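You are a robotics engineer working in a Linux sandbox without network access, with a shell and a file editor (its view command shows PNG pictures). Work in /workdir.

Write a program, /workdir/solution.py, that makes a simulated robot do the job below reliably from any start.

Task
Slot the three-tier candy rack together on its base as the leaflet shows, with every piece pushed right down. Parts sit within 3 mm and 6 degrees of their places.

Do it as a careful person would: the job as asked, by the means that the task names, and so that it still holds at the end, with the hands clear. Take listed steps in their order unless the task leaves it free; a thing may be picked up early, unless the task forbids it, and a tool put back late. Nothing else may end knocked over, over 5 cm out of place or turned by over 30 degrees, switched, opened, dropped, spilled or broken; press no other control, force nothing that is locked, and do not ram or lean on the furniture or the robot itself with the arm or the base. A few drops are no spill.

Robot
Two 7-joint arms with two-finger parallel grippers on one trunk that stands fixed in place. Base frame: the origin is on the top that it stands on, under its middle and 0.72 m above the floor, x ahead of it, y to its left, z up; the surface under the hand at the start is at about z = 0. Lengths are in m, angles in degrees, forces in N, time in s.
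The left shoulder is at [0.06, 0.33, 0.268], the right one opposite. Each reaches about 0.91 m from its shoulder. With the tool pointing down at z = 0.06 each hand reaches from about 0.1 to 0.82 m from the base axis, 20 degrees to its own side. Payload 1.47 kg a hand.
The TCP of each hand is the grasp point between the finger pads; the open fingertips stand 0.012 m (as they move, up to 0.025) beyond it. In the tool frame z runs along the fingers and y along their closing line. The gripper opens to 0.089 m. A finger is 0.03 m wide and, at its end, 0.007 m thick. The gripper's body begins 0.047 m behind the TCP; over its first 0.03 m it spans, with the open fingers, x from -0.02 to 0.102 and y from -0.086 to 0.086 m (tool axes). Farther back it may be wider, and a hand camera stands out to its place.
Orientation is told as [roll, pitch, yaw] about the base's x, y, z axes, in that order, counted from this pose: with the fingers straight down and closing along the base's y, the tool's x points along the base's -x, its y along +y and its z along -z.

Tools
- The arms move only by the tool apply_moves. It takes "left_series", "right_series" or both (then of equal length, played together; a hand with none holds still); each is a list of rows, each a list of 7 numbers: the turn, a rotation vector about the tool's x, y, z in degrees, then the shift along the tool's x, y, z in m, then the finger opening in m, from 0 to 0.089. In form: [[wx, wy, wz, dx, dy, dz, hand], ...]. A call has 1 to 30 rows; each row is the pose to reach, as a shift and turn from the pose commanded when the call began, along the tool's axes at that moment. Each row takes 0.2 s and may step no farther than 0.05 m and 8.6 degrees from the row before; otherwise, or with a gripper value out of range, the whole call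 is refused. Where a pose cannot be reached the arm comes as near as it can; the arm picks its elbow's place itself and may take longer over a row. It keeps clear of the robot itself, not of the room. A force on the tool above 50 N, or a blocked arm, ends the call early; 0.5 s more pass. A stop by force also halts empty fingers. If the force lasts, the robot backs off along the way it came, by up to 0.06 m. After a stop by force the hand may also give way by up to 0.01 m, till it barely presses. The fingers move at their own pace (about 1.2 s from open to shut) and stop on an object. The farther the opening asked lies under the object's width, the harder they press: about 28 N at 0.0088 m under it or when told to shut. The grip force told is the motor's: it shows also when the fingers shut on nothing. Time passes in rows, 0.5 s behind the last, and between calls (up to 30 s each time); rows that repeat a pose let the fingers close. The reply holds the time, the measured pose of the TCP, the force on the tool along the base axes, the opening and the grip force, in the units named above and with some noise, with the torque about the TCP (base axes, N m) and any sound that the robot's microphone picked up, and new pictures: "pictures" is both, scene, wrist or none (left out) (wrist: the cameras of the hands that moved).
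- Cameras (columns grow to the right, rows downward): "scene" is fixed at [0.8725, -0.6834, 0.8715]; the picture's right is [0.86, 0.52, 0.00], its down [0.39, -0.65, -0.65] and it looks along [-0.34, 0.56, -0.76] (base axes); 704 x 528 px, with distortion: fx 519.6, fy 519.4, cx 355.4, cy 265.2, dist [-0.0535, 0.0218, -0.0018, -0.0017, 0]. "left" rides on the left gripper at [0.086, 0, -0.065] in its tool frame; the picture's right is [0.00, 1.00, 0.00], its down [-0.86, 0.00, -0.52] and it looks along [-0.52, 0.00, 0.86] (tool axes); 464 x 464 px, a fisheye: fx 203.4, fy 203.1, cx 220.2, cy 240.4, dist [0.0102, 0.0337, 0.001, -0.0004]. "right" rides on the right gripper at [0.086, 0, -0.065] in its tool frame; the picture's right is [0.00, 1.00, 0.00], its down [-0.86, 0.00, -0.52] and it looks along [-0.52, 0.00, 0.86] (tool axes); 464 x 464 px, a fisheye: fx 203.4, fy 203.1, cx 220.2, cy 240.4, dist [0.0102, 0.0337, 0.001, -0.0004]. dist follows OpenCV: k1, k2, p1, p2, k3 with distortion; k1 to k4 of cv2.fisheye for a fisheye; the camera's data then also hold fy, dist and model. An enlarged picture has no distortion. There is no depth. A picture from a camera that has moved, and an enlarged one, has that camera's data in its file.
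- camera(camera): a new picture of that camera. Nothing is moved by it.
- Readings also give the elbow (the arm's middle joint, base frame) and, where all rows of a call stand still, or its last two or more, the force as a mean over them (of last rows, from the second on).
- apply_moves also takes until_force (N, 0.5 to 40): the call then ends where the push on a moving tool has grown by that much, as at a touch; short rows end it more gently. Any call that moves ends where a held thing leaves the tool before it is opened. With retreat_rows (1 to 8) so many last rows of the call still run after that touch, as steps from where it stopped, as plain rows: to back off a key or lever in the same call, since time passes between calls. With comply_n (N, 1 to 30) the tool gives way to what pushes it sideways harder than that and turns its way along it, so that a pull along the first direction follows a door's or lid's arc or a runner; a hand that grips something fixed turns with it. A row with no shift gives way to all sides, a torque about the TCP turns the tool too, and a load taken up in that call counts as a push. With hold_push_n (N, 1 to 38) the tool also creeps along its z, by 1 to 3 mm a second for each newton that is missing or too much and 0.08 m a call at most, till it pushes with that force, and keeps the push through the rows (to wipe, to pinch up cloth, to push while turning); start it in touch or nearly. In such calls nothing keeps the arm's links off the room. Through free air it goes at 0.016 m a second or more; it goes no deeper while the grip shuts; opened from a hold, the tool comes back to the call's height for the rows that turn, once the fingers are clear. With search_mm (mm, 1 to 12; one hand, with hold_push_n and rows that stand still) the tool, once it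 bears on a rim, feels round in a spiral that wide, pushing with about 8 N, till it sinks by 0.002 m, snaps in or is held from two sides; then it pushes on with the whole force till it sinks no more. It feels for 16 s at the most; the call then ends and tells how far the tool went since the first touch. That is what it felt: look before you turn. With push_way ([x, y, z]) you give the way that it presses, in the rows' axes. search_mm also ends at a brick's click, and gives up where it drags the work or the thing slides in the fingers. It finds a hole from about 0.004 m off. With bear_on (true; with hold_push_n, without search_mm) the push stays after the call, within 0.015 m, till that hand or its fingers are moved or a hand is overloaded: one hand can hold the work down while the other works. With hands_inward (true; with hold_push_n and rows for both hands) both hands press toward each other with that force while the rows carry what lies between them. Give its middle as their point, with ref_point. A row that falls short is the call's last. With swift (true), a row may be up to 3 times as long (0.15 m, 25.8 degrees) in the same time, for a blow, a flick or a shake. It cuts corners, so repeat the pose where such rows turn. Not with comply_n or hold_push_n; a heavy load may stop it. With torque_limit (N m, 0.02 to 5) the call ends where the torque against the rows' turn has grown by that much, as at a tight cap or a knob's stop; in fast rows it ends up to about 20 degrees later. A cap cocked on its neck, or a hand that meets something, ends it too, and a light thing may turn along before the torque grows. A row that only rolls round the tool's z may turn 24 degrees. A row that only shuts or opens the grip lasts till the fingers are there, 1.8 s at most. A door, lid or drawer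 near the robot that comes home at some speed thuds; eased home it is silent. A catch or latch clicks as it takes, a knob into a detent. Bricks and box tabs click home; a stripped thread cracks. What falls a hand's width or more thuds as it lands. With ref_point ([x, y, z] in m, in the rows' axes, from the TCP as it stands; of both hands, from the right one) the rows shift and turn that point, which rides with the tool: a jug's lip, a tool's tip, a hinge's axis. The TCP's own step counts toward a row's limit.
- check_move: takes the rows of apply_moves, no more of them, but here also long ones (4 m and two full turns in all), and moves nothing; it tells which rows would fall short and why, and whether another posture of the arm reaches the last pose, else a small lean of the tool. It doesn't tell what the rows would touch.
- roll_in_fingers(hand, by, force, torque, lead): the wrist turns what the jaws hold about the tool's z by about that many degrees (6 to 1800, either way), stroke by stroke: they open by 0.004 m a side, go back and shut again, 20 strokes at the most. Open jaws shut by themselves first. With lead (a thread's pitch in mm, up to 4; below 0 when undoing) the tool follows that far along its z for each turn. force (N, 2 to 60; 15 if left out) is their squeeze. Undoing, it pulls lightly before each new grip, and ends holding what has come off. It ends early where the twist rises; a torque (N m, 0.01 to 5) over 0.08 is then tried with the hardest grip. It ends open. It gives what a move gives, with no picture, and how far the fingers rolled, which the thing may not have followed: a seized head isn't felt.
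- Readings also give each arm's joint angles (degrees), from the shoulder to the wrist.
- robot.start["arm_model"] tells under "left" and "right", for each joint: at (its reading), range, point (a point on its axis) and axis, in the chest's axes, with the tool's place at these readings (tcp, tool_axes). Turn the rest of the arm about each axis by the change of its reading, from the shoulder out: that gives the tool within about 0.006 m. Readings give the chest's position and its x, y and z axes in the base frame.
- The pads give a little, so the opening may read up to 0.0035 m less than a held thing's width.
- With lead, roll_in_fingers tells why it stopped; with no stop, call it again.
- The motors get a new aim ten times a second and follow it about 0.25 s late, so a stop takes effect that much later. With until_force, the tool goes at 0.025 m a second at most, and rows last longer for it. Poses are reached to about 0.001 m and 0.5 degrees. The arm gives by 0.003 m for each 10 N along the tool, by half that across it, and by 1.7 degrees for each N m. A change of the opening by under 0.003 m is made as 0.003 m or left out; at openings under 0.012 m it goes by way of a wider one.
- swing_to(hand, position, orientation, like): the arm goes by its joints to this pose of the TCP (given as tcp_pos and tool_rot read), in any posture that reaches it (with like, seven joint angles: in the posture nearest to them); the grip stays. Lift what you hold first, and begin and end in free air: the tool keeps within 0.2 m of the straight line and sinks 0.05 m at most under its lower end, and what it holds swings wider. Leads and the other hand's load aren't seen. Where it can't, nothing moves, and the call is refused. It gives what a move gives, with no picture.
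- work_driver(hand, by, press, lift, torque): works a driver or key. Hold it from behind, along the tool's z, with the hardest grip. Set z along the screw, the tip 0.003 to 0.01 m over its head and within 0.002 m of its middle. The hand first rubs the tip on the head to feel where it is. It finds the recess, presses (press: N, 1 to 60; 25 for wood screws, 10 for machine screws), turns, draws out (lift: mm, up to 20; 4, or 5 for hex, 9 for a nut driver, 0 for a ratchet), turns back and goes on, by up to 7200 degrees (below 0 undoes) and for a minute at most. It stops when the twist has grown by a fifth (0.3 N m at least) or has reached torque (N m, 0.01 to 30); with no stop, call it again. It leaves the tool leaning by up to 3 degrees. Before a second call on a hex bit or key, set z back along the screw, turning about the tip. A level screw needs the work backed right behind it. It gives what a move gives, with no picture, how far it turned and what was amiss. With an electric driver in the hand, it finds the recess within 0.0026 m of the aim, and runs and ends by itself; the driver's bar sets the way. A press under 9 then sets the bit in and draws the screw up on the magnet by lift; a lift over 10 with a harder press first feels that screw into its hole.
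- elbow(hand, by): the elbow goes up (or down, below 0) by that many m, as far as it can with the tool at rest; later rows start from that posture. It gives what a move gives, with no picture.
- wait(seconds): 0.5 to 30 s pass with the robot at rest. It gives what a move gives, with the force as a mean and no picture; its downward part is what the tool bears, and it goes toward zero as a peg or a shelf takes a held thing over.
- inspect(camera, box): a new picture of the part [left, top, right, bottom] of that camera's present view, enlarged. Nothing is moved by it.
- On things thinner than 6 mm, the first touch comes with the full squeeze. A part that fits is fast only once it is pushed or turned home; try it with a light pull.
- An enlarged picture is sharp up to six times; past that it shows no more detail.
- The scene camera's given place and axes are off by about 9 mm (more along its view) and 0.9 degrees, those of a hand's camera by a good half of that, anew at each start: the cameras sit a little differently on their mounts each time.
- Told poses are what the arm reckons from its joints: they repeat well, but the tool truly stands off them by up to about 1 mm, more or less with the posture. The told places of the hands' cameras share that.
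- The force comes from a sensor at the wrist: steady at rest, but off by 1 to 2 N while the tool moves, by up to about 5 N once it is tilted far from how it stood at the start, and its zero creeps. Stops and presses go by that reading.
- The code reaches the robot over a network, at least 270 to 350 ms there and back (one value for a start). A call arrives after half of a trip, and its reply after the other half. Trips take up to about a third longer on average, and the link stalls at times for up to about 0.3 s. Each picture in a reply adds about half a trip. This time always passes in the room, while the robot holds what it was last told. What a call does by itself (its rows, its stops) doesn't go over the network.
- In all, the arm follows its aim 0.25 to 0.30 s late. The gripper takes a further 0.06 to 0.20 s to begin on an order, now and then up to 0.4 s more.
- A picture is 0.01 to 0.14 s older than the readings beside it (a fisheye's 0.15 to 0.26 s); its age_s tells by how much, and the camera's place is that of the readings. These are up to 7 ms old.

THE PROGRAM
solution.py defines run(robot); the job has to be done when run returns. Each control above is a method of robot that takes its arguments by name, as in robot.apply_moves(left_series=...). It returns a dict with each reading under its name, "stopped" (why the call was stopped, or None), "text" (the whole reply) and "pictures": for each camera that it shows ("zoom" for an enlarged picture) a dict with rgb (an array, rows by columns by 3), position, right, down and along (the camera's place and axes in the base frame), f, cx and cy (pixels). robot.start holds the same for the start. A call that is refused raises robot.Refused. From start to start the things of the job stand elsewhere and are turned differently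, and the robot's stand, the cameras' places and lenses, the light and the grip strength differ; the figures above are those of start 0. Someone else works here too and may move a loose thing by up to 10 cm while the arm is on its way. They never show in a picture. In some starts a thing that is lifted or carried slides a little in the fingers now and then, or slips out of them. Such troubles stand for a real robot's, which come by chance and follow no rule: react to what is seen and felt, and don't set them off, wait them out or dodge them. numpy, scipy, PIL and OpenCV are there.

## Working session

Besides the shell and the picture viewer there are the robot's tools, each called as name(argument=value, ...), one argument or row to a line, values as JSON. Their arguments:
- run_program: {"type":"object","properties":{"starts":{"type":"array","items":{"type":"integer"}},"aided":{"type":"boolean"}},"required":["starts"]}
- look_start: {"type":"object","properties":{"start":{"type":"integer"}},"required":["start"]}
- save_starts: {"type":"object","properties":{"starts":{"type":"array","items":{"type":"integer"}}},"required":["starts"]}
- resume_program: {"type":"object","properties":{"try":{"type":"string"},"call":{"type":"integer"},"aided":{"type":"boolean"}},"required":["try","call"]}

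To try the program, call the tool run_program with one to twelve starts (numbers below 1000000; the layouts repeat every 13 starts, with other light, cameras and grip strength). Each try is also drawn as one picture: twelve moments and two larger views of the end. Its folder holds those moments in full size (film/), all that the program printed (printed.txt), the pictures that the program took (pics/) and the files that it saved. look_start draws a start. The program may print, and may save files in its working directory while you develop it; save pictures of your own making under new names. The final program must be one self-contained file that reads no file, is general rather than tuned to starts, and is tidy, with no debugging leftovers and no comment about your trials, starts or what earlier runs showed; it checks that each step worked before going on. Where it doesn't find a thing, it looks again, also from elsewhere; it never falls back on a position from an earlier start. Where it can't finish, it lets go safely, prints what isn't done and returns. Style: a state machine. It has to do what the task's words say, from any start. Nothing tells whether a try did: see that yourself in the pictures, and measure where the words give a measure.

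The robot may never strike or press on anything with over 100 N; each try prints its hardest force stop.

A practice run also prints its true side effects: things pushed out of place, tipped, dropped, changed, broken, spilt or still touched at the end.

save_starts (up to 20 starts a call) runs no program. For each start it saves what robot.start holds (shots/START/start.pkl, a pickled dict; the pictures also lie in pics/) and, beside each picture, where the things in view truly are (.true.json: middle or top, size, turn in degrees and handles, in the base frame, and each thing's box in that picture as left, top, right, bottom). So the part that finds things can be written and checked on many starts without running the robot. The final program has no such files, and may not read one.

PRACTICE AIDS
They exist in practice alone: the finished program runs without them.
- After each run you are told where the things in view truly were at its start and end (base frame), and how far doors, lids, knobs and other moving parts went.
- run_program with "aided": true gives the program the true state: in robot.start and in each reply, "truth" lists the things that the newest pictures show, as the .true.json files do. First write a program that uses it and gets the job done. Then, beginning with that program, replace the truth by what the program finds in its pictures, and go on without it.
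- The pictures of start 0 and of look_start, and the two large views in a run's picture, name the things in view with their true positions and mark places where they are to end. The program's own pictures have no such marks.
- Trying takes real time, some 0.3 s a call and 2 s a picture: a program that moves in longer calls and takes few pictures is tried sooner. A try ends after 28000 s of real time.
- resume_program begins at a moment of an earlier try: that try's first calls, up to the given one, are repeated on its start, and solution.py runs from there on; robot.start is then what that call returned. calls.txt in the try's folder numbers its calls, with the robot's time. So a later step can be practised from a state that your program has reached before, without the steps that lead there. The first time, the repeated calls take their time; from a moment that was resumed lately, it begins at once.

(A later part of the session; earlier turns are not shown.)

```bash
cd /workdir/dev; cat p2_vision.py
```

```text
# ---------------------------------------------------------------- pictures and outline fitting

DARK_LEVEL = 0.03
FAR = 9.0
STANDING, LOOSE = (3, 3, 1, 0.5, 0.5, 2), (5, 5, 5, 4, 4, 4)
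STATIONS = np.linspace(0.08, 0.92, 7)


def pixel_grid(image):
    return np.dstack(np.indices(image.shape[:2])[::-1]).astype(np.float32)


def edge_tensor(image, thin=False):
    """The colour gradient's structure tensor (xx, xy, yy), alike for faint and strong edges; `thin` keeps their crests only."""
    level = np.log(image + DARK_LEVEL) / 2
    gx, gy = (cv2.Sobel(level, cv2.CV_32F, *order, scale=1 / 8) for order in ((1, 0), (0, 1)))
    xx, xy, yy = (gx * gx).mean(2), (gx * gy).mean(2), (gy * gy).mean(2)
    power = xx + yy
    gain = 1 / (power + 0.03 ** 2)
    if thin:
        angle = np.arctan2(2 * xy, xx - yy) / 2
        across = np.dstack([np.cos(angle), np.sin(angle)])
        beside = np.maximum(*(cv2.remap(power, pixel_grid(image) + step, None, cv2.INTER_LINEAR) for step in (across, -across)))
        gain = 2.5 * (power >= beside) / (power + 0.02 ** 2)
    return (np.dstack([xx, xy, yy]) * gain[..., None]).astype(np.float32)


class View:
    """One picture with its lens; `told` is the camera's pose as the robot reckons it."""

    def __init__(self, picture):
        self.data = picture
        self.image = cv2.GaussianBlur((picture["rgb"].astype(np.float32) / 255) ** 2, (0, 0), 0.6)
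        self.told = np.eye(4)
        axes = np.array([picture["right"], picture["down"], picture["along"]]).T
        self.told[:3, :3] = Rotation.from_matrix(axes).as_matrix()
        self.told[:3, 3] = picture["position"]
        self.pose = self.told
        self.hiders, self.slopes, self.tensor, self.old_edges = [], {}, edge_tensor(self.image), 0
        self.novel = self.changed = np.ones((*self.image.shape[:2], 1), np.float32)
        self.depth, self.surface = FAR * self.novel, None

    def project(self, points):
        """Pixels of points that are given in the camera's frame."""
        data = self.data
        x, y, z = np.moveaxis(points, -1, 0)
        if data.get("model") == "fisheye":
            k = data["dist"]
            radius = np.hypot(x, y) + 1e-12
            angle = np.minimum(np.arctan2(radius, z), 1.6)
            a2 = angle * angle
            scale = angle * (1 + a2 * (k[0] + a2 * (k[1] + a2 * (k[2] + a2 * k[3])))) / radius
            x, y = x * scale, y * scale
        else:
            z = np.maximum(z, 1e-4)
            x, y = np.clip(x / z, -3, 3), np.clip(y / z, -3, 3)
            if data.get("model") == "radial":
                k = data["dist"]
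                r2 = x * x + y * y
                gain = 1 + r2 * (k[0] + r2 * (k[1] + r2 * k[4]))
                x, y = (x * gain + 2 * k[2] * x * y + k[3] * (r2 + 2 * x * x),
                        y * gain + k[2] * (r2 + 2 * y * y) + 2 * k[3] * x * y)
        return np.stack([data["f"] * x + data["cx"], data.get("fy", data["f"]) * y + data["cy"]], -1)

    def inside(self, pixels, margin=4):
        height, width = self.image.shape[:2]
        x, y = np.moveaxis(pixels, -1, 0)
        good = (x > margin) & (y > margin) & (x < width - 1 - margin) & (y < height - 1 - margin)
        if self.data.get("model") == "fisheye":
            good &= np.hypot(x - self.data["cx"], y - self.data["cy"]) < 0.515 * width - margin
        return good

    def sample(self, pixels, image=None):
        image = self.image if image is None else image
        flat = np.asarray(pixels, np.float32).reshape(-1, 2)
        padded = np.resize(flat, (-(-len(flat) // 1024) * 1024, 2)).reshape(-1, 1024, 2)
        values = cv2.remap(image, padded, None, cv2.INTER_LINEAR, borderMode=cv2.BORDER_REPLICATE)
        return values.reshape(padded.size // 2, -1)[:len(flat)].reshape(*pixels.shape[:-1], -1)

    def slope_field(self, blur):
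        """The edges' tensor, spread over `blur` pixels."""
        if blur not in self.slopes:
            self.slopes[blur] = cv2.GaussianBlur(self.tensor, (0, 0), blur)
        return self.slopes[blur]

    def agreement(self, pixels, ways, blur):
        """How well the picture has edges at these pixels that run these ways, from -1 to 1."""
        xx, xy, yy = np.moveaxis(self.sample(pixels, self.slope_field(blur)), -1, 0)
        wx, wy = np.moveaxis(ways, -1, 0)
        return ((xx - yy) * (wy * wy - wx * wx) - 4 * xy * wx * wy) / (wx * wx + wy * wy + 1e-12) * self.inside(pixels)

    def pixels_of(self, points):
        """Pixels of points that are given in the jig's frame."""
        return self.project(carry(inverse(self.pose), points))

    def rays(self, pixels):
        """The lines of sight through pixels of an enlarged picture, in the camera's frame, one metre deep."""
        level = (pixels - [self.data["cx"], self.data["cy"]]) / self.data["f"]
        return np.concatenate([level, np.ones_like(level[..., :1])], -1)

    def compare(self, earlier, unknown):
        """Mark where the picture differs from an earlier one from the same place; that says nothing behind `unknown` solids."""
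        points = carry(inverse(earlier.told) @ self.told, 0.4 * self.rays(pixel_grid(self.image)))
        before = earlier.sample(earlier.project(points))
        new, old = (np.log(image + DARK_LEVEL) / 2 for image in (self.image, before))
        old += np.median(new - old, axis=(0, 1))
        near = np.ones((3, 3))
        difference = np.maximum(new - cv2.dilate(old, near), cv2.erode(old, near) - new).max(2)
        changed = (cv2.blur(np.maximum(difference, 0), (3, 3)) > 0.02).astype(np.uint8)
        self.old_edges = edge_tensor(before, thin=True)
        for solid in unknown:
            outline = cv2.convexHull(self.pixels_of(corners_of([solid])).astype(np.int32))
            cv2.fillConvexPoly(changed, outline, 1)
            cv2.fillConvexPoly(self.old_edges, outline, (0, 0, 0))
        self.changed = cv2.dilate(changed, np.ones((7, 7)))[..., None].astype(np.float32)

    def ignore(self, things, solids):
        """Blank out the edges and the print of known things, a list of (shape, pose), for the search after unknown ones."""
        known = np.zeros(self.image.shape[:2], np.uint8)
        for shape, pose in things:
            sighting = Sighting(self, shape, lambda x: inverse(self.pose) @ pose, solids)
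            sighting.choose(None)
            sighting.search(3)
            for pixel, along in zip([*sighting.pixels, *sighting.target], 2 * [*sighting.along]):
                cv2.line(known, *np.round([pixel - 2 * along, pixel + 2 * along]).astype(int).tolist(), 1, 4)
            spots = carry(pose, shape.printed)
            spots = carry(inverse(self.pose), spots[~hidden(self.pose[:3, 3], spots, solids)])
            for pixel, depth in zip(self.project(spots), spots[:, 2]):
                if depth > 0.05:
                    cv2.circle(known, np.round(pixel).astype(int).tolist(), int(0.007 / depth * self.data["f"]) + 1, 1, -1)
        self.novel = 1 - known[..., None].astype(np.float32)
        self.tensor, self.slopes = self.novel * self.changed * (edge_tensor(self.image, thin=True) - self.old_edges), {}

    def sound(self, solids):
        """Work out where each pixel's line of sight meets the known solids."""
        pixels = pixel_grid(self.image)
        coarse = self.rays(pixels[1::3, 1::3])
        depth = first_hit(self.pose[:3, 3], carry(self.pose, coarse.reshape(-1, 3)), solids + self.hiders, slack=0)
        depth = self.sample((pixels - 1) / 3, np.float32(np.clip(depth, 0.01, FAR).reshape(coarse.shape[:2])))
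        self.surface = carry(self.pose, self.rays(pixels) * depth)
        self.depth = cv2.dilate(depth, np.ones((7, 7)))[..., None]

    def shows(self, points, pixels):
        """Which points, given in the camera's frame and with their pixels, are in the picture and before the known solids."""
        return self.inside(pixels) & (points[..., 2] > 0.05) & (points[..., 2] < self.sample(pixels, self.depth)[..., 0] + 2 * MM)

    def flatten(self, others):
        """Take out the grain, print and shadows on the known solids, which the other views show at the same places."""
        marks, count = 0, 0
        for other in others:
            points = carry(inverse(other.pose), self.surface)
            pixels = other.project(points)
            shown = other.shows(points, pixels)[..., None]
            marks, count = marks + shown * edge_tensor(other.sample(pixels), thin=True), count + shown
        self.tensor, self.slopes = np.float32(self.tensor - self.novel * self.changed * marks / np.maximum(count, 1)), {}


def first_hit(eye, points, hiders, slack=0.3 * MM):
    """For each point, the part of the way from the eye at which it meets one of the hiders, a list of (pose, boxes)."""
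    first = np.full(len(points), np.inf)
    for pose, boxes in hiders:
        back = inverse(pose)
        origin = carry(back, eye)
        rays = carry(back, points) - origin
        rays[np.abs(rays) < 1e-9] = 1e-9
        a = (boxes[:, None, 0] + slack - origin) / rays
        b = (boxes[:, None, 1] - slack - origin) / rays
        enter, leave = np.minimum(a, b).max(2), np.maximum(a, b).min(2)
        first = np.minimum(first, np.where((enter < leave) & (leave > 0), enter, np.inf).min(0))
    return first


def hidden(eye, points, hiders):
    return first_hit(eye, points, hiders) < 0.995


class Sighting:
    """The edge points of a shape that one view should show, and where the picture really has them.

    `place(x)` gives the shape's pose in the camera's frame for the unknowns x.
    """

    def __init__(self, view, shape, place, others=()):
        self.view, self.shape, self.place = view, shape, place
        to_camera = inverse(view.pose)
        self.hiders = [(to_camera @ pose, boxes) for pose, boxes in list(others) + view.hiders]

    def choose(self, x):
        shape, view, pose = self.shape, self.view, self.place(x)
        points = carry(pose, shape.points)
        rays = points / np.linalg.norm(points, axis=1)[:, None]
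        facing_a = -np.sum(rays * (shape.normal_a @ pose[:3, :3].T), 1)
        facing_b = -np.sum(rays * (shape.normal_b @ pose[:3, :3].T), 1)
        pixels = view.project(points)
        along = view.project(points + MM * shape.ways @ pose[:3, :3].T) - pixels
        scale = np.linalg.norm(along, axis=1)
        good = np.where(shape.rounded, facing_a * facing_b < 0, np.maximum(facing_a, facing_b) > 0.12)
        good &= view.inside(pixels) & (scale > 0.2) & (points[:, 2] > 0.005)
        index = np.flatnonzero(good)
        index = index[~hidden(np.zeros(3), points[index], self.hiders + shape.at(pose))]
        self.index, self.points, self.pixels = index, shape.points[index], pixels[index]
        self.along = along[index] / scale[index, None]
        self.across = self.along[:, ::-1] * [1, -1]
        dark = view.project(points[index] + MM * shape.dark[index] @ pose[:3, :3].T) - self.pixels
        self.darker = np.sign(np.round(np.sum(dark * self.across, 1), 6))
        self.share = np.clip(scale[index] * 1.5, 0.3, 1)
        self.novel, self.changed = (mask[(*np.round(self.pixels[:, ::-1]).astype(int).T, 0)] for mask in (view.novel, view.changed))

    def search(self, reach):
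        """Find the edge nearest to each point, up to `reach` pixels across it."""
        count = len(self.points)
        self.weight, self.target = np.zeros(count), self.pixels
        if not count:
            return
        steps = np.arange(-reach - 1.5, reach + 1.51, 0.5)
        line = self.pixels[:, None] + steps[:, None] * self.across[:, None]
        profile = sum(self.view.sample(line + s * self.along[:, None]) for s in (-1, 0, 1)) / 3
        slope = profile[:, 2:] - profile[:, :-2]
        strength = np.where(self.darker[:, None] != 0, np.maximum(-self.darker[:, None] * slope.mean(2), 0),
                            np.sqrt((slope ** 2).mean(2)))
        before, middle, after = strength[:, :-2], strength[:, 1:-1], strength[:, 2:]
        offsets = steps[2:-2]
        contrast = middle / (profile[:, 2:-2].mean(2) + DARK_LEVEL) / 2
        merit = np.where((middle >= before) & (middle > after), np.sqrt(contrast), 0) * np.exp(-(offsets / reach) ** 2)
        rows, best = np.arange(count), merit.argmax(1)
        a, b, c = before[rows, best], middle[rows, best], after[rows, best]
        offset = offsets[best] + 0.25 * np.clip((c - a) / np.maximum(2 * b - a - c, 1e-9), -1, 1)
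        self.target = self.pixels + offset[:, None] * self.across
        self.weight = (merit[rows, best] > 0) * np.clip((contrast[rows, best] - 0.008) / 0.04, 0, 1) * self.share

    def misses(self, x):
        return np.sum((self.view.project(carry(self.place(x), self.points)) - self.target) * self.across, 1)

    def confirmed(self, x):
        return (self.changed * self.weight > 0.15 * self.share) & (np.abs(self.misses(x)) < 0.8)

    def scores(self, candidates, blur):
        """How well the picture's edges agree with the outline for each candidate of the unknowns."""
        if not len(self.points):
            return np.zeros(len(candidates))
        pick = slice(None, None, 1 + len(self.points) * len(candidates) // 500000)
        poses = np.array([self.place(x) for x in candidates])
        pixels = self.view.project(self.points[pick] @ poses[:, :3, :3].transpose(0, 2, 1) + poses[:, None, :3, 3])
        return self.view.agreement(pixels, self.along[pick], blur) @ self.share[pick] * pick.step


def fit(sightings, x, spread, reaches=(4, 2.5, 1.5, 1.5), prior=None):
    """Adjust the unknowns until the outlines lie on the picture's edges; returns them and their errors.

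    `spread` tells how far each unknown may plausibly be from `prior`; those with none stay as they are.
    """
    x, spread = np.array(x, float), np.array(spread, float)
    prior = x.copy() if prior is None else np.array(prior, float)
    free = np.flatnonzero(spread > 0)
    for reach in reaches:
        for sighting in sightings:
            sighting.choose(x)
            sighting.search(reach)
        trust = np.concatenate([s.weight for s in sightings])
        for _ in range(3):
            misses = np.concatenate([s.misses(x) for s in sightings])
            slopes = np.array([np.concatenate([s.misses(x + 0.01 * np.eye(len(x))[i]) for s in sightings]) - misses
                               for i in free]).T / 0.01
            weight = trust / (1 + (misses / (0.25 * reach)) ** 2) ** 2 / 0.7 ** 2
            normal = slopes.T @ (slopes * weight[:, None]) + np.diag(spread[free] ** -2)
            x[free] -= np.linalg.solve(normal, slopes.T @ (weight * misses) + (x - prior)[free] / spread[free] ** 2)
    errors = np.zeros(len(x))
    errors[free] = np.sqrt(np.diag(np.linalg.inv(normal)))
    return x, errors


def grid(x, spans):
    """All combinations of steps round x; `spans` maps an unknown's index to (range, step)."""
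    axes = [np.arange(-round(span / step), round(span / step) + 1) * step for span, step in spans.values()]
    candidates = np.tile(np.array(x, float), (int(np.prod([len(a) for a in axes])), 1))
    candidates[:, list(spans)] += np.stack(np.meshgrid(*axes, indexing="ij"), -1).reshape(len(candidates), -1)
    return candidates


def best_of(sightings, candidates, blur):
    total = np.zeros(len(candidates))
    for sighting in sightings:
        sighting.choose(candidates[len(candidates) // 2])
        total += sighting.scores(candidates, blur)
    return candidates[total.argmax()]


def support(sightings, x):
    """The part of the expected outline that the pictures confirm."""
    return float(sum(s.confirmed(x) @ s.share for s in sightings) / max(sum(s.share.sum() for s in sightings), 1e-9))


def plan_view(view, centre, half, cell):
    """Edge fields of the picture as laid onto the level plane through `centre`: two for lines, two for slopes."""
    steps = np.arange(-half, half + 1) * cell
    plane = np.dstack([*np.meshgrid(steps, steps), np.zeros((len(steps), len(steps)))]) + centre
    points = carry(inverse(view.pose), plane)
    pixels = view.project(points)
    seen = cv2.erode((view.inside(pixels) & (points[..., 2] > 0)).astype(np.uint8), np.ones((3, 3)))
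    level = np.log(view.sample(pixels) + DARK_LEVEL) / 2
    gx, gy = (cv2.Sobel(level, cv2.CV_32F, *order, scale=1 / 8) for order in ((1, 0), (0, 1)))
    xx, xy, yy = (gx * gx).mean(2), (gx * gy).mean(2), (gy * gy).mean(2)
    power = xx + yy + 0.015 ** 2
    root = np.sqrt(xx + yy + 0.06 ** 2)
    return [field * seen for field in ((xx - yy) / power, 2 * xy / power, gx.mean(2) / root, gy.mean(2) / root)]


def scan(view, shape, pose, reach, turns, count=4, cell=2 * MM):
    """The likeliest poses of a shape that has been shifted by up to `reach` and turned by one of `turns`."""
    rotation, centre = pose[:3, :3], pose[:3, 3]
    upward = np.maximum(shape.normal_a @ rotation[2], shape.normal_b @ rotation[2]) > 0.95
    keep = upward & (np.abs(shape.ways @ rotation[2]) < 0.2)
    points, ways, dark = (v[keep] @ rotation.T for v in (shape.points, shape.ways, shape.dark))
    radius = int(np.hypot(points[:, 0], points[:, 1]).max() / cell) + 3
    half = int(reach / cell) + radius
    levels = np.round(points[:, 2] / (4 * MM))
    fields = {level: plan_view(view, centre + EZ * points[levels == level, 2].mean(), half, cell)
              for level in np.unique(levels)}
    peaks = []
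    for turn in turns:
        spin = frame(yaw=turn)[:3, :3]
        column, row = np.round((points @ spin.T)[:, :2] / cell).astype(int).T + radius
        (wx, wy), (dx, dy) = (ways @ spin.T).T[:2], (dark @ spin.T).T[:2]
        plain = ~dark.any(1)
        weights = [plain * (wy * wy - wx * wx), plain * -2 * wx * wy, -2 * dx, -2 * dy]
        total = 0
        for level, level_fields in fields.items():
            for field, weight in zip(level_fields, weights):
                kernel = np.zeros((2 * radius + 1, 2 * radius + 1), np.float32)
                np.add.at(kernel, (row, column), weight * (levels == level))
                if kernel.any():
                    total = total + cv2.filter2D(field, -1, kernel)[radius:-radius, radius:-radius]
        total = cv2.GaussianBlur(total, (0, 0), 0.8)
        rows, columns = np.nonzero(total == cv2.dilate(total, np.ones((11, 11))))
        for i in np.argsort(-total[rows, columns])[:count]:
            peaks.append((total[rows[i], columns[i]], turn, (np.array([columns[i], rows[i]]) - half + radius) * cell))
    best = []
    for _, turn, shift in sorted(peaks, key=lambda peak: -peak[0]):
        if all(np.linalg.norm(shift - other) > 0.02 or abs(wrap(turn - other_turn)) > 15 for other_turn, other in best):
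            best.append((turn, shift))
    return [frame(centre + [*shift, 0], turn) @ frame(-centre) @ pose for turn, shift in best[:count]]


class Match:
    """A shape fitted to some views, starting from a pose.

    `spread` is in mm and degrees along the shape's own axes; `spans` asks for a grid search beforehand.
    `evidence` weighs the confirmed against the missing outline, leaving out the edges of known things.
    """

    def __init__(self, views, shape, pose, spread, others=(), spans=None, reaches=(4, 2.5, 1.5, 1.5)):
        self.sightings = [Sighting(view, shape, lambda x, view=view: inverse(view.pose) @ pose @ nudge(x), others)
                          for view in views]
        start = best_of(self.sightings, grid(np.zeros(6), spans), 1.0) if spans else np.zeros(6)
        self.change, self.errors = fit(self.sightings, start, spread, reaches)
        self.shape, self.pose = shape, pose @ nudge(self.change)
        self.seen = max(len(s.points) for s in self.sightings) / len(shape.points)
        self.support = support(self.sightings, self.change)
        self.evidence = sum((3 * s.confirmed(self.change) - 2) @ (s.share * s.novel) for s in self.sightings) / len(shape.points)
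        confirmed = np.concatenate([s.confirmed(self.change)[s.darker != 0] for s in self.sightings])
        self.slots = confirmed.mean() if len(confirmed) else 0.0


def hand_eye(views, guess):
    """The camera's mount and the base's pose that explain several views of the base, and how well they do."""
    close = views[1:-1]
    seen = [Match([view], BASE, guess, (10, 10, 15, 0.5, 0.5, 2), spans={0: (21, 3), 1: (21, 3), 2: (20, 5)}).pose
            for view in close]
    slopes = np.vstack([np.hstack([-view.pose[:3, :3], guess[:3, :3]]) for view in close])
    offsets = np.concatenate([pose[:3, 3] - guess[:3, 3] for pose in seen]) / MM
    shifts = np.linalg.solve(slopes.T @ slopes + np.diag([0.1] * 3 + [0.001] * 3), slopes.T @ offsets)
    turn = np.mean([wrap(heading(pose) - heading(guess)) for pose in seen])
    sightings = [Sighting(view, BASE, lambda x, view=view: inverse(view.pose @ nudge(x[:6])) @ guess @ nudge(x[6:]))
                 for view in views]
    x, _ = fit(sightings, np.r_[shifts[:3], 0, 0, 0, shifts[3:], 0, 0, turn],
               (6, 6, 6, 0.7, 0.7, 0.7, 15, 15, 20, 0.1, 0.1, 3), (6, 4, 2.5, 1.5, 1.5), np.zeros(12))
    return support(sightings, x), CAMERA_MOUNT @ nudge(x[:6]), guess @ nudge(x[6:])


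def segments(view, longest):
    """The ends of the clearest unexplained straight edges in a picture, in brightness or in colour."""
    red, green, blue = np.moveaxis(np.sqrt(view.image), -1, 0)
    detector = cv2.createLineSegmentDetector(quant=1.0)
    found = [detector.detect(np.clip(255 * level, 0, 255).astype(np.uint8))[0]
             for level in (green, 0.2 + 1.5 * (red - blue) / (red + blue + 0.2))]
    ends = np.vstack([np.zeros((0, 4))] + [part.reshape(-1, 4) for part in found if part is not None]).reshape(-1, 2, 2)
    spans = ends[:, 1:] - ends[:, :1]
    lengths = np.linalg.norm(spans[:, 0], axis=1)
    clarity = view.agreement(ends[:, :1] + STATIONS[:, None] * spans, spans, 1.5).mean(1)
    merit = clarity * lengths * (lengths < longest)
    return ends[np.argsort(-merit)[:min(140, np.sum(merit > 0.5))]]


def edges_in_space(views, centre, depth, longest, known):
    """Straight edges off the known solids that several undistorted views agree on, the clearest first."""
    found = []
    for view in views:
        distance = np.linalg.norm(centre - view.pose[:3, 3])
        ranges, step = np.linspace(max(0.85 * distance - depth, 0.05), distance + depth, 200, retstep=True)
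        first, last = np.nonzero(np.abs(ranges - ranges[:, None]) < 0.85 * longest)
        for start, end in segments(view, longest / (0.6 * distance) * view.data["f"]):
            line = start + np.r_[0, STATIONS, 1][:, None] * (end - start)
            points = carry(view.pose, view.rays(line)[:, None] * ranges[:, None])
            within = (points[..., 2] > (TABLE_Z - 4) * MM) & (np.linalg.norm(points - centre, axis=2) < 1.2 * depth + longest / 2)
            i, j = (index[within[0, first] & within[-1, last]] for index in (first, last))
            lengths = np.linalg.norm(points[0, i] - points[-1, j], axis=1)
            keep = (lengths < longest) & (np.abs(i - j) * step < 0.85 * lengths)
            i, j, lengths = i[keep], j[keep], lengths[keep]
            if not len(i):
                continue
            picks = np.round((1 / ((1 - STATIONS) / ranges[i, None] + STATIONS / ranges[j, None]) - ranges[0]) / step).astype(int)
            votes = []
            for other in views:
                if other is not view:
                    seen = other.pixels_of(points)
                    field = other.sample(seen, other.slope_field(1.5)) * other.inside(seen)[..., None]
                    xx, xy, yy = field[np.arange(1, len(line) - 1), picks].mean(1).T
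                    wx, wy = (seen[-1, j] - seen[0, i]).T
                    votes.append(((xx - yy) * (wy * wy - wx * wx) - 4 * xy * wx * wy) / (wx * wx + wy * wy + 1e-12))
            votes = np.sort(votes, axis=0)[:-1].mean(0)
            best = votes.argmax()
            a, b = points[0, i[best]], points[-1, j[best]]
            if distances(np.linspace(a, b, 3), known).max() > 2.5 * MM:
                found.append((votes[best] * np.sqrt(lengths[best]), a, b))
    return [edge[1:] for edge in sorted(found, key=lambda edge: -edge[0])]


def outline_scores(views, shape, poses, blur):
    """How much of the shape's outline the views show for each of many poses."""
    pick = np.flatnonzero(~shape.rounded)
    pick = pick[::1 + len(pick) // 60]
    total = 0
    for view in views:
        placed = (inverse(view.pose) @ poses).astype(np.float32)
        turn, origin = placed[:, :3, :3].transpose(0, 2, 1), placed[:, None, :3, 3]
        points = shape.points[pick].astype(np.float32) @ turn + origin
        sight = (origin @ placed[:, :3, :3])[:, 0]
        facing = [sight @ normals[pick].T + np.sum(shape.points[pick] * normals[pick], 1) < 0
                  for normals in (shape.normal_a, shape.normal_b)]
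        pixels = view.project(points)
        ways = view.project(points + (MM * shape.ways[pick]).astype(np.float32) @ turn) - pixels
        shown = (facing[0] | facing[1]) & view.shows(points, pixels)
        extent = shown * np.linalg.norm(ways, axis=2) * points[..., 2] / (MM * view.data["f"])
        expected = 0.2 / blur ** 2 * view.sample(pixels, view.novel)[..., 0]
        total = total + np.sum((np.minimum(view.agreement(pixels, ways, blur), 0.6 / blur) - expected) * extent, 1)
    return total


def buried(shape, pose, known):
    """Whether most of the shape's outline lies in or on the known solids."""
    return np.mean(distances(carry(pose, shape.points[::8]), known) < MM) > 0.55


def jolts(shape, size, count, dice):
    """Random shifts and turns about the shape's middle that move its outline by about `size` mm."""
    steps = dice.normal(size=(count, 6)) * np.repeat([size, size * MM / shape.radius / DEG], 3)
    return [frame(shape.middle) @ nudge(step) @ frame(-shape.middle) for step in steps]


def likely_poses(views, shape, centre, depth, known, count=20):
    """Poses of a shape anyhow in space: each clear edge is tried as each of its long edges, rolled all round."""
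    rolls = np.array([frame(yaw=angle) for angle in range(0, 360, 5)])
    hint = np.array([0.31, 0.57, 0.76])
    ranked = []
    for a, b in edges_in_space(views, centre, depth, shape.lines[0][0] + 0.015, known)[:60]:
        poses = np.array([pointing(seen, b - a, hint) @ rolls @ inverse(pointing(own, q - p, hint))
                          for length, *ends in shape.lines if length + 0.015 > np.linalg.norm(b - a)
                          for p, q in (ends, ends[::-1]) for seen, own in ((a, p), (b, q))])
        above = (poses[..., 2, :3] @ shape.points[::20].T).min(2) + poses[..., 2, 3] > (TABLE_Z - 8) * MM
        scores = np.full(above.shape, -np.inf)
        scores[above] = outline_scores(views, shape, poses[above], 2.0) if above.any() else []
        ranked += [poses[k, scores[k].argmax()] for k in np.argsort(-scores.max(1))[:10] if above[k].any()]
    if not ranked:
        return []
    poses, dice = np.array(ranked), np.random.default_rng(0)
    for blur, size, crowd in ((2.0, 3.0, 150), (2.0, 2.0, 100), (2.0, 2.0, 80), (1.5, 1.5, 60),
                              (1.5, 1.0, 50), (1.0, 1.0, 40), (1.0, 0.6, 30), (1.0, 0.4, 30)):
        trials = poses[:, None] @ np.array([np.eye(4), *jolts(shape, size, 40, dice)])
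        scores = outline_scores(views, shape, trials.reshape(-1, 4, 4), blur).reshape(len(poses), -1)
        poses = trials[np.arange(len(poses)), scores.argmax(1)][np.argsort(-scores.max(1))]
        places = (poses @ frame(shape.middle))[:, :3, 3]
        better_nearby = np.tril(np.linalg.norm(places[:, None] - places, axis=2) < 0.03, -1).sum(1)
        poses = poses[better_nearby < crowd][:4 * crowd]
    best = []
    for pose in poses:
        if len(best) < count and not buried(shape, pose, known) and all(misfit(shape, pose, other) > 1.5 * MM for other in best):
            best.append(pose)
    return best


def misfit(shape, a, b):
    """The mean distance between the shape's outlines at two poses, whichever way round it lies."""
    return cKDTree(carry(a, shape.points)).query(carry(b, shape.points[::4]))[0].mean()


def best_match(views, shape, centre, depth, known, guesses):
    """The match of a shape that the unexplained edges bear out best, be it flat on the known solids or raised above them."""
    def worth(found):
        return -np.inf if buried(shape, found.pose, known) else found.evidence

    for view in views:
        view.sound(known)
    lying = likely_poses(views, shape, centre, depth, known)
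    for view in views:
        view.flatten([other for other in views if other is not view])
    raised = likely_poses(views, shape, centre, depth, known)
    best = max((Match(views, shape, guess, (8, 8, 8, 4, 4, 4), known, reaches=(9, 6, 4, 2.5, 1.5))
                for guess in lying + raised + guesses), key=worth, default=None)
    for jolt in jolts(shape, 3.5, 24, np.random.default_rng(0)) if best else ():
        best = max(best, Match(views, shape, best.pose @ jolt, LOOSE, known), key=worth)
    return best if best and worth(best) > -np.inf else None
```

```bash
cd /workdir/dev; cat p3_arm.py p4_kit.py
```

```text
# ---------------------------------------------------------------- cameras and arms

class Trouble(Exception):
    """Something that the present step cannot put right."""


def enlarge(robot, camera, view, points, widest=1.0):
    """A new, enlarged picture round some points, from the camera that took `view` and has not moved since."""
    pixels = view.pixels_of(points)
    size = np.array(view.image.shape[1::-1])
    half = size / 2 * np.clip(((np.ptp(pixels, axis=0) + 12) / size).max(), 1 / 6, widest)
    middle = np.clip((pixels.min(0) + pixels.max(0)) / 2, half, size - half)
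    reply = robot.inspect(camera=camera, box=[int(v) for v in (*middle - half, *middle + half)])
    close = View(reply["pictures"]["zoom"])
    turn = inverse(view.told) @ close.told
    turn[:3, 3] = 0
    close.pose, close.hiders = view.pose @ turn, list(view.hiders)
    return close


class Kinematics:
    """One arm's chain, to choose postures with the elbow up and the joints well inside their ranges.

    `rest` is the frame at its shoulder along whose x it parks; `body` holds its own column and the other, parked arm.
    """

    FREE_JOINTS = [0, 1, 3, 4, 5, 6]
    LOWEST, HIGHEST = (-165, -50, -1, 30, -150, -80, -165), (165, 100, 1, 177, 150, 170, 165)
    FOREARM = boxes_of(((-60, 60), (-50, 50), (-50, 340)))
    COLUMN = boxes_of(((-50, 50), (-50, 50), (-270, 0)))
    PARKED = boxes_of(((-110, 70), (-70, 70), (-270, 350)), ((0, 450), (-70, 70), (230, 450)), ((280, 450), (-90, 90), (40, 450)))

    def __init__(self, start, hand, origin):
        model = start["arm_model"][hand]
        chest = np.eye(4)
        chest[:3, :3], chest[:3, 3] = np.transpose(start["chest axes"]), start["chest position"]
        chest = inverse(origin) @ chest
        self.ahead = heading(chest)
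        self.zero = np.array(model["at"], float)
        self.points = carry(chest, model["point"])
        self.axes = np.array([unit(chest[:3, :3] @ axis) for axis in model["axis"]])
        self.tip = frame(carry(chest, model["tcp"]))
        self.tip[:3, :3] = Rotation.from_matrix(chest[:3, :3] @ np.transpose(model["tool_axes"])).as_matrix()
        self.shoulder = self.points[0]
        self.sense = np.sign(self.axes[0, 2])
        rests = {side: frame(carry(chest, start["arm_model"][side]["point"][0]), self.ahead + turn)
                 for side, turn in (("left", 35), ("right", -35))}
        self.rest = rests.pop(hand)
        self.body = [(self.rest, self.COLUMN), (*rests.values(), self.PARKED)]

    def forward(self, joints):
        pose, points, axes = np.eye(4), [], []
        for point, axis, angle in zip(self.points, self.axes, joints - self.zero):
            points.append(carry(pose, point))
            axes.append(pose[:3, :3] @ axis)
            turn = nudge([0, 0, 0, *axis * angle])
            turn[:3, 3] = point - turn[:3, :3] @ point
            pose = pose @ turn
        return pose @ self.tip, np.array(points), np.array(axes)

    def bearing(self, position):
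        return np.degrees(np.arctan2(*(position - self.shoulder)[1::-1]))

    def solve(self, target, near=None):
        """Joint angles for a tool pose, continuing from `near` if given; None if it is out of reach."""
        bearing = self.bearing(target[:3, 3])
        first, last = self.sense * wrap(bearing - self.ahead), self.sense * wrap(bearing - heading(target))
        joints = np.array([first, 10, 0, 110, 0, 60, last] if near is None else near, float)
        for _ in range(40):
            pose, points, axes = self.forward(joints)
            turn = Rotation.from_matrix(target[:3, :3] @ pose[:3, :3].T).as_rotvec()
            miss = np.r_[target[:3, 3] - pose[:3, 3], 0.3 * turn]
            if np.linalg.norm(miss) < 1e-4:
                return joints if near is not None else wrap(joints)
            slopes = np.vstack([np.cross(axes, pose[:3, 3] - points).T, 0.3 * axes.T])[:, self.FREE_JOINTS]
            step = np.linalg.solve(slopes.T @ slopes + 1e-5 * np.eye(6), slopes.T @ miss)
            joints[self.FREE_JOINTS] += np.degrees(step * min(1, 0.4 / np.abs(step).max()))
        return None

    def strain(self, poses, obstacles=()):
        """How awkward a run of tool poses is; infinite where the arm cannot follow it or meets something."""
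        joints, worst = None, 0.0
        for pose in poses:
            joints = self.solve(pose, joints)
            if joints is None or np.any(joints != np.clip(joints, self.LOWEST, self.HIGHEST)):
                return np.inf
            _, points, axes = self.forward(joints)
            backwards = axes[4] * np.sign(axes[4] @ (points[3] - points[5]))
            forearm = [(pointing(points[5], backwards, axes[5]), self.FOREARM)]
            if clearance(forearm, obstacles) < 0.005 or clearance(forearm + hand_solids(pose, 0.03), self.body) < 0.02:
                return np.inf
            excess = np.array([abs(joints[6]) - 135, joints[3] - 170, 55 - joints[3]])
            worst = max(worst, np.sum(np.maximum(excess / 10, 0) ** 2))
        return worst


class Arm:
    """One arm: its readings, the pose last commanded (`aim`), its camera's mount and what it holds.

    Poses are given in the jig's frame; `origin` is where this arm reckons that frame to be. `exit` is the
    pose through which the hand has to leave the place where it is before it may go straight up. `sight` is
    its camera's last view, as long as it has not moved since.
    """

    def __init__(self, robot, hand):
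        self.robot, self.hand = robot, hand
        self.origin, self.mount = np.eye(4), CAMERA_MOUNT
        self.chain = Kinematics(robot.start, hand, self.origin)
        self.read(robot.start)
        self.aim, self.opening = self.pose, min(self.gap, 0.089)
        self.calibrated = self.parked = False
        self.exit = self.sight = self.shape = self.grip = None
        self.slip = np.zeros(6)

    def rebase(self, jig):
        """Go on in the frame that has this pose in the present one."""
        self.origin = self.origin @ jig
        self.aim, self.pose = inverse(jig) @ self.aim, inverse(jig) @ self.pose
        self.exit, self.sight = None if self.exit is None else inverse(jig) @ self.exit, None
        self.chain = Kinematics(self.robot.start, self.hand, self.origin)

    def read(self, reply):
        roll, pitch, yaw = reply[self.hand + "_tool_rot"]
        self.pose = inverse(self.origin) @ frame(reply[self.hand + "_tcp_pos"], yaw, pitch, roll) @ POINTING_DOWN
        self.force = reply[self.hand + "_force"] @ self.origin[:3, :3]
        self.gap, self.squeeze = reply[self.hand + "_finger_gap"], reply[self.hand + "_gripper_force"]
        self.stopped = reply.get("stopped")
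        self.reply = reply

    def pinches(self):
        return self.gap > 0.8 * MM and self.squeeze > 8

    def feels(self, grip):
        return self.pinches() and -4.2 * MM < self.gap - grip.width < 3 * MM

    def check_load(self):
        if self.grip and not self.feels(self.grip):
            raise Trouble("it slipped out of the fingers")

    def set_fingers(self, opening):
        self.opening = opening
        for _ in range(2):
            self.read(self.robot.apply_moves(**{self.hand + "_series": [[0.0] * 6 + [float(opening)]]}, pictures="none"))
            if not self.stopped:
                break
            self.aim = self.pose

    def take(self, shape, grip, pose):
        """Shut the fingers on a piece that has this pose; tells whether they hold it."""
        self.set_fingers(max(0.0, grip.width - 0.015))
        if self.feels(grip):
            self.shape, self.grip = shape, grip
            self.slip = as_nudge(inverse(self.pose) @ pose @ grip.pose) * [1, 0, 1, 0, 1, 0]
        return self.grip is not None

    def let_go(self, margin):
        opening, self.grip = min(self.grip.width + 2 * margin, self.grip.opening), None
        self.set_fingers(opening)
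        self.aim = self.pose

    @property
    def hold(self):
        """The held piece's pose in the tool's frame."""
        return nudge(self.slip) @ inverse(self.grip.pose)

    def move(self, *legs, opening=None, look=False, **guards):
        """Go through legs of (pose, metres a row). With `look`, come to rest and return the camera's view."""
        self.parked, self.sight = False, None
        self.opening = self.opening if opening is None else opening
        poses = [self.aim]
        for pose, step in legs:
            start, change = poses[-1], as_nudge(inverse(poses[-1]) @ pose)
            count = int(np.ceil(max(np.linalg.norm(change[:3]) * MM / step, np.linalg.norm(change[3:]) / 8, 0.01)))
            poses += [between(start, pose, (k + 1) / count) for k in range(count)]
        poses = poses[1:] + poses[-1:] * (2 * look if legs else 1)
        while poses:
            part, poses = poses[:30], poses[30:]
            changes = [as_nudge(inverse(self.aim) @ pose) for pose in part]
            rows = [[*map(float, c[3:]), *map(float, c[:3] * MM), float(self.opening)] for c in changes]
            resting = look and not poses
            self.read(self.robot.apply_moves(**{self.hand + "_series": rows}, **guards,
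                                             pictures="wrist" if resting else "none"))
            miss = np.abs(as_nudge(inverse(part[-1]) @ self.pose) * [1, 1, 1, 2, 2, 2]).max()
            self.aim = self.pose if self.stopped or "comply_n" in guards or miss > (2 if resting else 6) else part[-1]
            self.check_load()
            if (self.stopped or miss > 12) and not guards:
                raise Trouble(f"the {self.hand} arm cannot follow its path")
            if self.stopped:
                return self.move(look=True) if look else None
        self.sight = self.view(self.reply["pictures"][self.hand]) if look else None
        return self.sight

    def swing(self, pose):
        """Go to a pose by the joints, into a posture with the elbow up; failing that, in a straight line."""
        joints = self.chain.solve(pose)
        if joints is None:
            raise Trouble(f"a pose is out of the {self.hand} arm's reach")
        told = self.origin @ pose @ POINTING_DOWN
        angles = Rotation.from_matrix(told[:3, :3]).as_euler("xyz", degrees=True)
        self.parked, self.sight = False, None
        try:
            self.read(self.robot.swing_to(hand=self.hand, position=told[:3, 3].tolist(),
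                                          orientation=angles.tolist(), like=joints.tolist()))
        except self.robot.Refused:
            self.move((pose, 0.03))
        self.aim = self.pose if self.stopped else pose
        self.check_load()
        if self.stopped:
            raise Trouble(f"the {self.hand} arm met something on its way")

    def within_reach(self, pose):
        """The pose, drawn towards the shoulder as far as the arm needs."""
        inward = unit((self.chain.shoulder - pose[:3, 3]) * [1, 1, 0])
        for distance in np.arange(0, 0.2, 0.01):
            candidate = moved(pose, *inward * distance)
            joints = self.chain.solve(candidate)
            if joints is not None and joints[3] > 38:
                return candidate
        return pose

    def view(self, picture):
        """The hand camera's picture, placed by the tool's pose and the calibrated mount."""
        view = View(picture)
        view.tool = inverse(self.origin) @ view.told @ inverse(CAMERA_MOUNT)
        view.tool[:3, 3] = self.pose[:3, 3]
        view.pose = view.tool @ self.mount
        view.hiders = [(pose, boxes[1:]) for pose, boxes in hand_solids(view.tool, self.gap)]
        return view

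    def solids(self, pose):
        """The hand and what it holds, with the tool at this pose."""
        return hand_solids(pose, self.gap) + (self.shape.at(pose @ self.hold) if self.grip else [])

    def lookout(self, eye, target, stances):
        """The tool's pose that puts the camera near `eye` with `target` in plain sight beside the fingers, if any."""
        outward = frame(yaw=self.chain.bearing(eye))[:3, 0]
        for inward, (turn, lean) in stances:
            place = eye - inward * outward
            pose = pointing(place, target - place, outward) @ frame(yaw=turn, pitch=8, roll=lean) @ frame(-CAMERA_MOUNT[:3, 3])
            if self.chain.strain([pose]) < 5:
                return pose
        return None


# ---------------------------------------------------------------- the kit and how it is gripped (mm)

TOLERANCE = (2.5, 2.5, 2.5, 4.5, 4.5, 4.5)


def tightness(gap):
    """The cost of passing something at this distance."""
    return np.inf if gap < 0.2 * MM else 3 * max(0.0, 1 - gap / (3 * MM))


class Grip:
    """A way to hold a piece; `pose` is the tool's and `ways` are the directions to come in by, in the piece's frame.

    A final grip can set the piece into the rack. A flush one ends at the far face of a piece that lies flat.
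    """

    def __init__(self, pose, ways, width, margin, cost, final, flush):
        self.pose, self.ways, self.cost, self.final, self.flush = pose, ways, cost, final, flush
        self.width, self.opening = width * MM, (width + 2 * margin) * MM


def grips(width, closing, places, cost=0.0, tilts=(0,), margin=8.0, final=False, flush=False):
    """Grips with the camera to either side; a place is where the fingertips come and the way they point."""
    made = []
    for (tips, along), tilt, side in itertools.product(places, sorted({*tilts, *-np.array(tilts)}), (1, -1)):
        way = nudge([0, 0, 0, *closing * tilt])[:3, :3] @ along
        pose = pointing((np.array(tips) - along * 14 * abs(np.sin(tilt * DEG))) * MM, way, np.cross(side * closing, way))
        made.append(Grip(advanced(pose, -fingertip(width * MM)), [along, way][:1 + (tilt != 0)], width, margin,
                         cost + abs(tilt) / 10 + abs(tips[0]) / 40, final, flush))
    return made


def edge_grips(width, closing, thickness, places, cost=0.0, margin=7.0):
    """Grips across an upright board's edges, from either face."""
    return grips(width, closing, [((x, side * (thickness / 2 - 0.5), z), side * EY) for x, z in places for side in (1, -1)],
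                 cost, tilts=(0, 22), margin=margin, flush=True)


def side_grips():
    tiers = list(zip(TIER_X, TIER_Z))
    return (grips(9, EY, [((x, 0, z - 14), -EZ) for x, z in tiers], tilts=(0, 20), final=True)
            + grips(9, EY, [((8, 0, 22), EZ), ((-86, 0, 50), EX), ((88, 0, 20), -EX)], tilts=(0, 20, 40))
            + edge_grips(30, EX, 9, [(x, z + 17.5) for x, z in tiers], margin=4)
            + edge_grips(30, EX, 9, [(x, -17.5) for x in FEET_X], cost=2))


def shelf_grips():
    def across(depth, **options):
        return grips(55, EY, [((x, 0, -depth), -EZ) for x in (0, -45, 45, -80, 80)], tilts=(0, 10, 20), final=True, **options)

    faces = [((x, side * 8, -4.5), -side * EY) for x in (-60, 0, 60) for side in (1, -1)]
    faces += [((side * 100, 0, -4.5), -side * EX) for side in (1, -1)]
    return (across(16) + across(8.5, cost=1, flush=True) + across(8.5, cost=2, flush=True, margin=3)
            + grips(SHELF_THICKNESS, EZ, faces, tilts=(0, 30)))


def panel_grips(height, depth):
    faces = [((x, 0, 22), EZ) for x in (-60, 0, 60)]
    faces += [((side * 98, 0, z), -side * EX) for side in (1, -1) for z in (height - 25, 26)]
    across = edge_grips(height, EZ, 6, [(x, height / 2) for x in range(-75, 76, 25)]) if height < 80 else []
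    return (grips(6, EY, [((x, 0, height - depth), -EZ) for x in (0, -45, 45)], tilts=(0, 20), final=True)
            + grips(6, EY, faces, tilts=(0, 20, 40)) + across
            + edge_grips(15, EX, 6, [(-112.5, -5.5), (112.5, -5.5)], cost=3, margin=1.2))


def divider_grips():
    made = grips(6, EY, [((x, 0, 6), -EZ) for x in (0, -10, 10)], tilts=(0, 15, 30, 45), final=True)
    made += grips(6, EY, [((0, 0, 3), EZ), ((-13, 0, 12), EX), ((13, 0, 12), -EX)], tilts=(0, 30))
    for margin, cost in ((7, 0), (2.5, 1)):
        made += edge_grips(52, EX, 6, [(0, 9)], cost, margin) + edge_grips(52, EX, 6, [(0, -2), (0, 20)], cost + 1, margin)
        made += edge_grips(26, EZ, 6, [(-29.5, 13), (29.5, 13)], cost + 2, margin)
        made += edge_grips(34, EZ, 6, [(x, 9) for x in (0, -10, 10)], cost, margin)
    return made


def leaflet_grips():
    places = [((x, 0, 130), -EZ) for x in (0, -80, 80, -160, 160)]
    places += [((side * 188, 0, z), -side * EX) for side in (1, -1) for z in (0, 60, 120)]
    return grips(LEAFLET_THICKNESS, EY, places, tilts=(0, 20, 40), margin=10, final=True)


class Kind:
    """Where the jig keeps one kind of piece, how it can be gripped and how deep it goes into its slots."""

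    def __init__(self, stock, ways, entry, reversible=True):
        self.stock, self.grips, self.entry, self.reversible = stock, ways, entry * MM, reversible

    @functools.cache
    def partners(self, grip):
        """The final grips with which the other hand can take over a piece held with this one, and at what cost."""
        giver = [solid for back, gap in ((0, grip.width), (0, grip.opening), (0.03, grip.opening))
                 for solid in hand_solids(advanced(grip.pose, -back), gap)]
        gaps = {other: min(clearance(hand_solids(advanced(other.pose, -back), other.opening), giver) for back in (0, 0.025))
                for other in self.grips if other.final and not other.flush}
        return {other: other.cost + tightness(gap / 5) for other, gap in gaps.items() if gap > 3.5 * MM}


class Piece:
    """A piece of the rack: where it belongs and where it was last seen, both in the jig's frame.

    `passes` tells of an edge that it has to pass closely on its way down: that edge's height, and how far
    the piece is held towards the front above and below it.
    """

    def __init__(self, name, kind, shape, goal, passes=None):
        self.name, self.kind, self.shape, self.goal = name, kind, shape, goal
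        self.passes = None if passes is None else np.array(passes) * MM
        self.pose = None
        self.done = self.loose = self.lost = False
        self.spurned = collections.Counter()

    def solids(self):
        return self.shape.at(self.pose)

    def middle(self):
        return carry(self.pose, self.shape.middle)

    def found_at(self, pose):
        """Note where a lost piece has turned up; a shelf is the same either side up."""
        if self.shape in (SHELF, TOP_SHELF) and pose[2, 2] < 0:
            pose = pose @ frame((0, 0, -SHELF_THICKNESS * MM), roll=180)
        self.pose, self.lost, self.loose = pose, False, True

    def goals(self):
        return (self.goal, self.goal @ HALF_TURN)[:1 + self.kind.reversible]

    def settle(self):
        """Tick the piece off if it has just been seen in its place; tells whether that is so."""
        def error(goal):
            middle = frame(self.shape.middle)
            return np.abs(as_nudge(inverse(goal @ middle) @ self.pose @ middle) / TOLERANCE).max()

        goal = min(self.goals(), key=error)
        was_done, self.done = self.done, not self.lost and error(goal) < 1
        self.loose = not self.done and (self.loose or was_done)
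        if self.done:
            self.pose = self.goal = goal
        return self.done


def kit():
    """The pieces in the leaflet's order."""
    sides = Kind([spot(x, -300, -1, -90) for x in (-130, -78)], side_grips(), FOOT_DEPTH, reversible=False)
    shelves = Kind([spot(x, 300, 4, 90) for x in (-49, 36, 121)], shelf_grips(), TAB_HEIGHT)
    lips = Kind([spot(x, -300, BOARD_Z, 90) for x in (130, 78, 26)], panel_grips(LIP_HEIGHT, 13), NOTCH_DEPTH)
    header = Kind([spot(-26, -300, BOARD_Z, 90)], panel_grips(HEADER_HEIGHT, 28), NOTCH_DEPTH)
    dividers = Kind([spot(-130, y, -5) for y in HOLDER_Y], divider_grips(), DIVIDER_TAB)
    tops = [z + SHELF_THICKNESS for z in TIER_Z]
    panels = [spot(x, 0, z - NOTCH_DEPTH, 90) for x, z in zip(NOTCH_X, NOTCH_Z)]
    backs = [z - NOTCH_DEPTH + height for z, height in zip(NOTCH_Z[1:], (LIP_HEIGHT, LIP_HEIGHT, HEADER_HEIGHT))]
    lanes = [(0, -LANE_Y), (0, LANE_Y), (1, -LANE_Y), (1, LANE_Y), (2, 0)]
    pieces = [Piece(name, sides, SIDE, spot(0, y, 0)) for name, y in (("left side", SIDE_Y), ("right side", -SIDE_Y))]
    pieces += [Piece(f"shelf {k + 1}", shelves, shape, spot(TIER_X[k], 0, tops[k], 90))
               for k, shape in enumerate((SHELF, SHELF, TOP_SHELF))]
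    pieces += [Piece(f"lip {k + 1}", lips, LIP, panels[k], (tops[k], 2, -1)) for k in range(3)]
    pieces += [Piece("header", header, HEADER, panels[3], (tops[2], -2, 1))]
    pieces += [Piece(f"divider {k + 1}", dividers, DIVIDER, spot(TIER_X[tier], y, tops[tier]), (backs[tier], 3, 0))
               for k, (tier, y) in enumerate(lanes)]
    for kind in (sides, shelves, lips, header, dividers):
        for piece, pose in zip([p for p in pieces if p.kind is kind], kind.stock):
            piece.pose = pose
    return pieces
```

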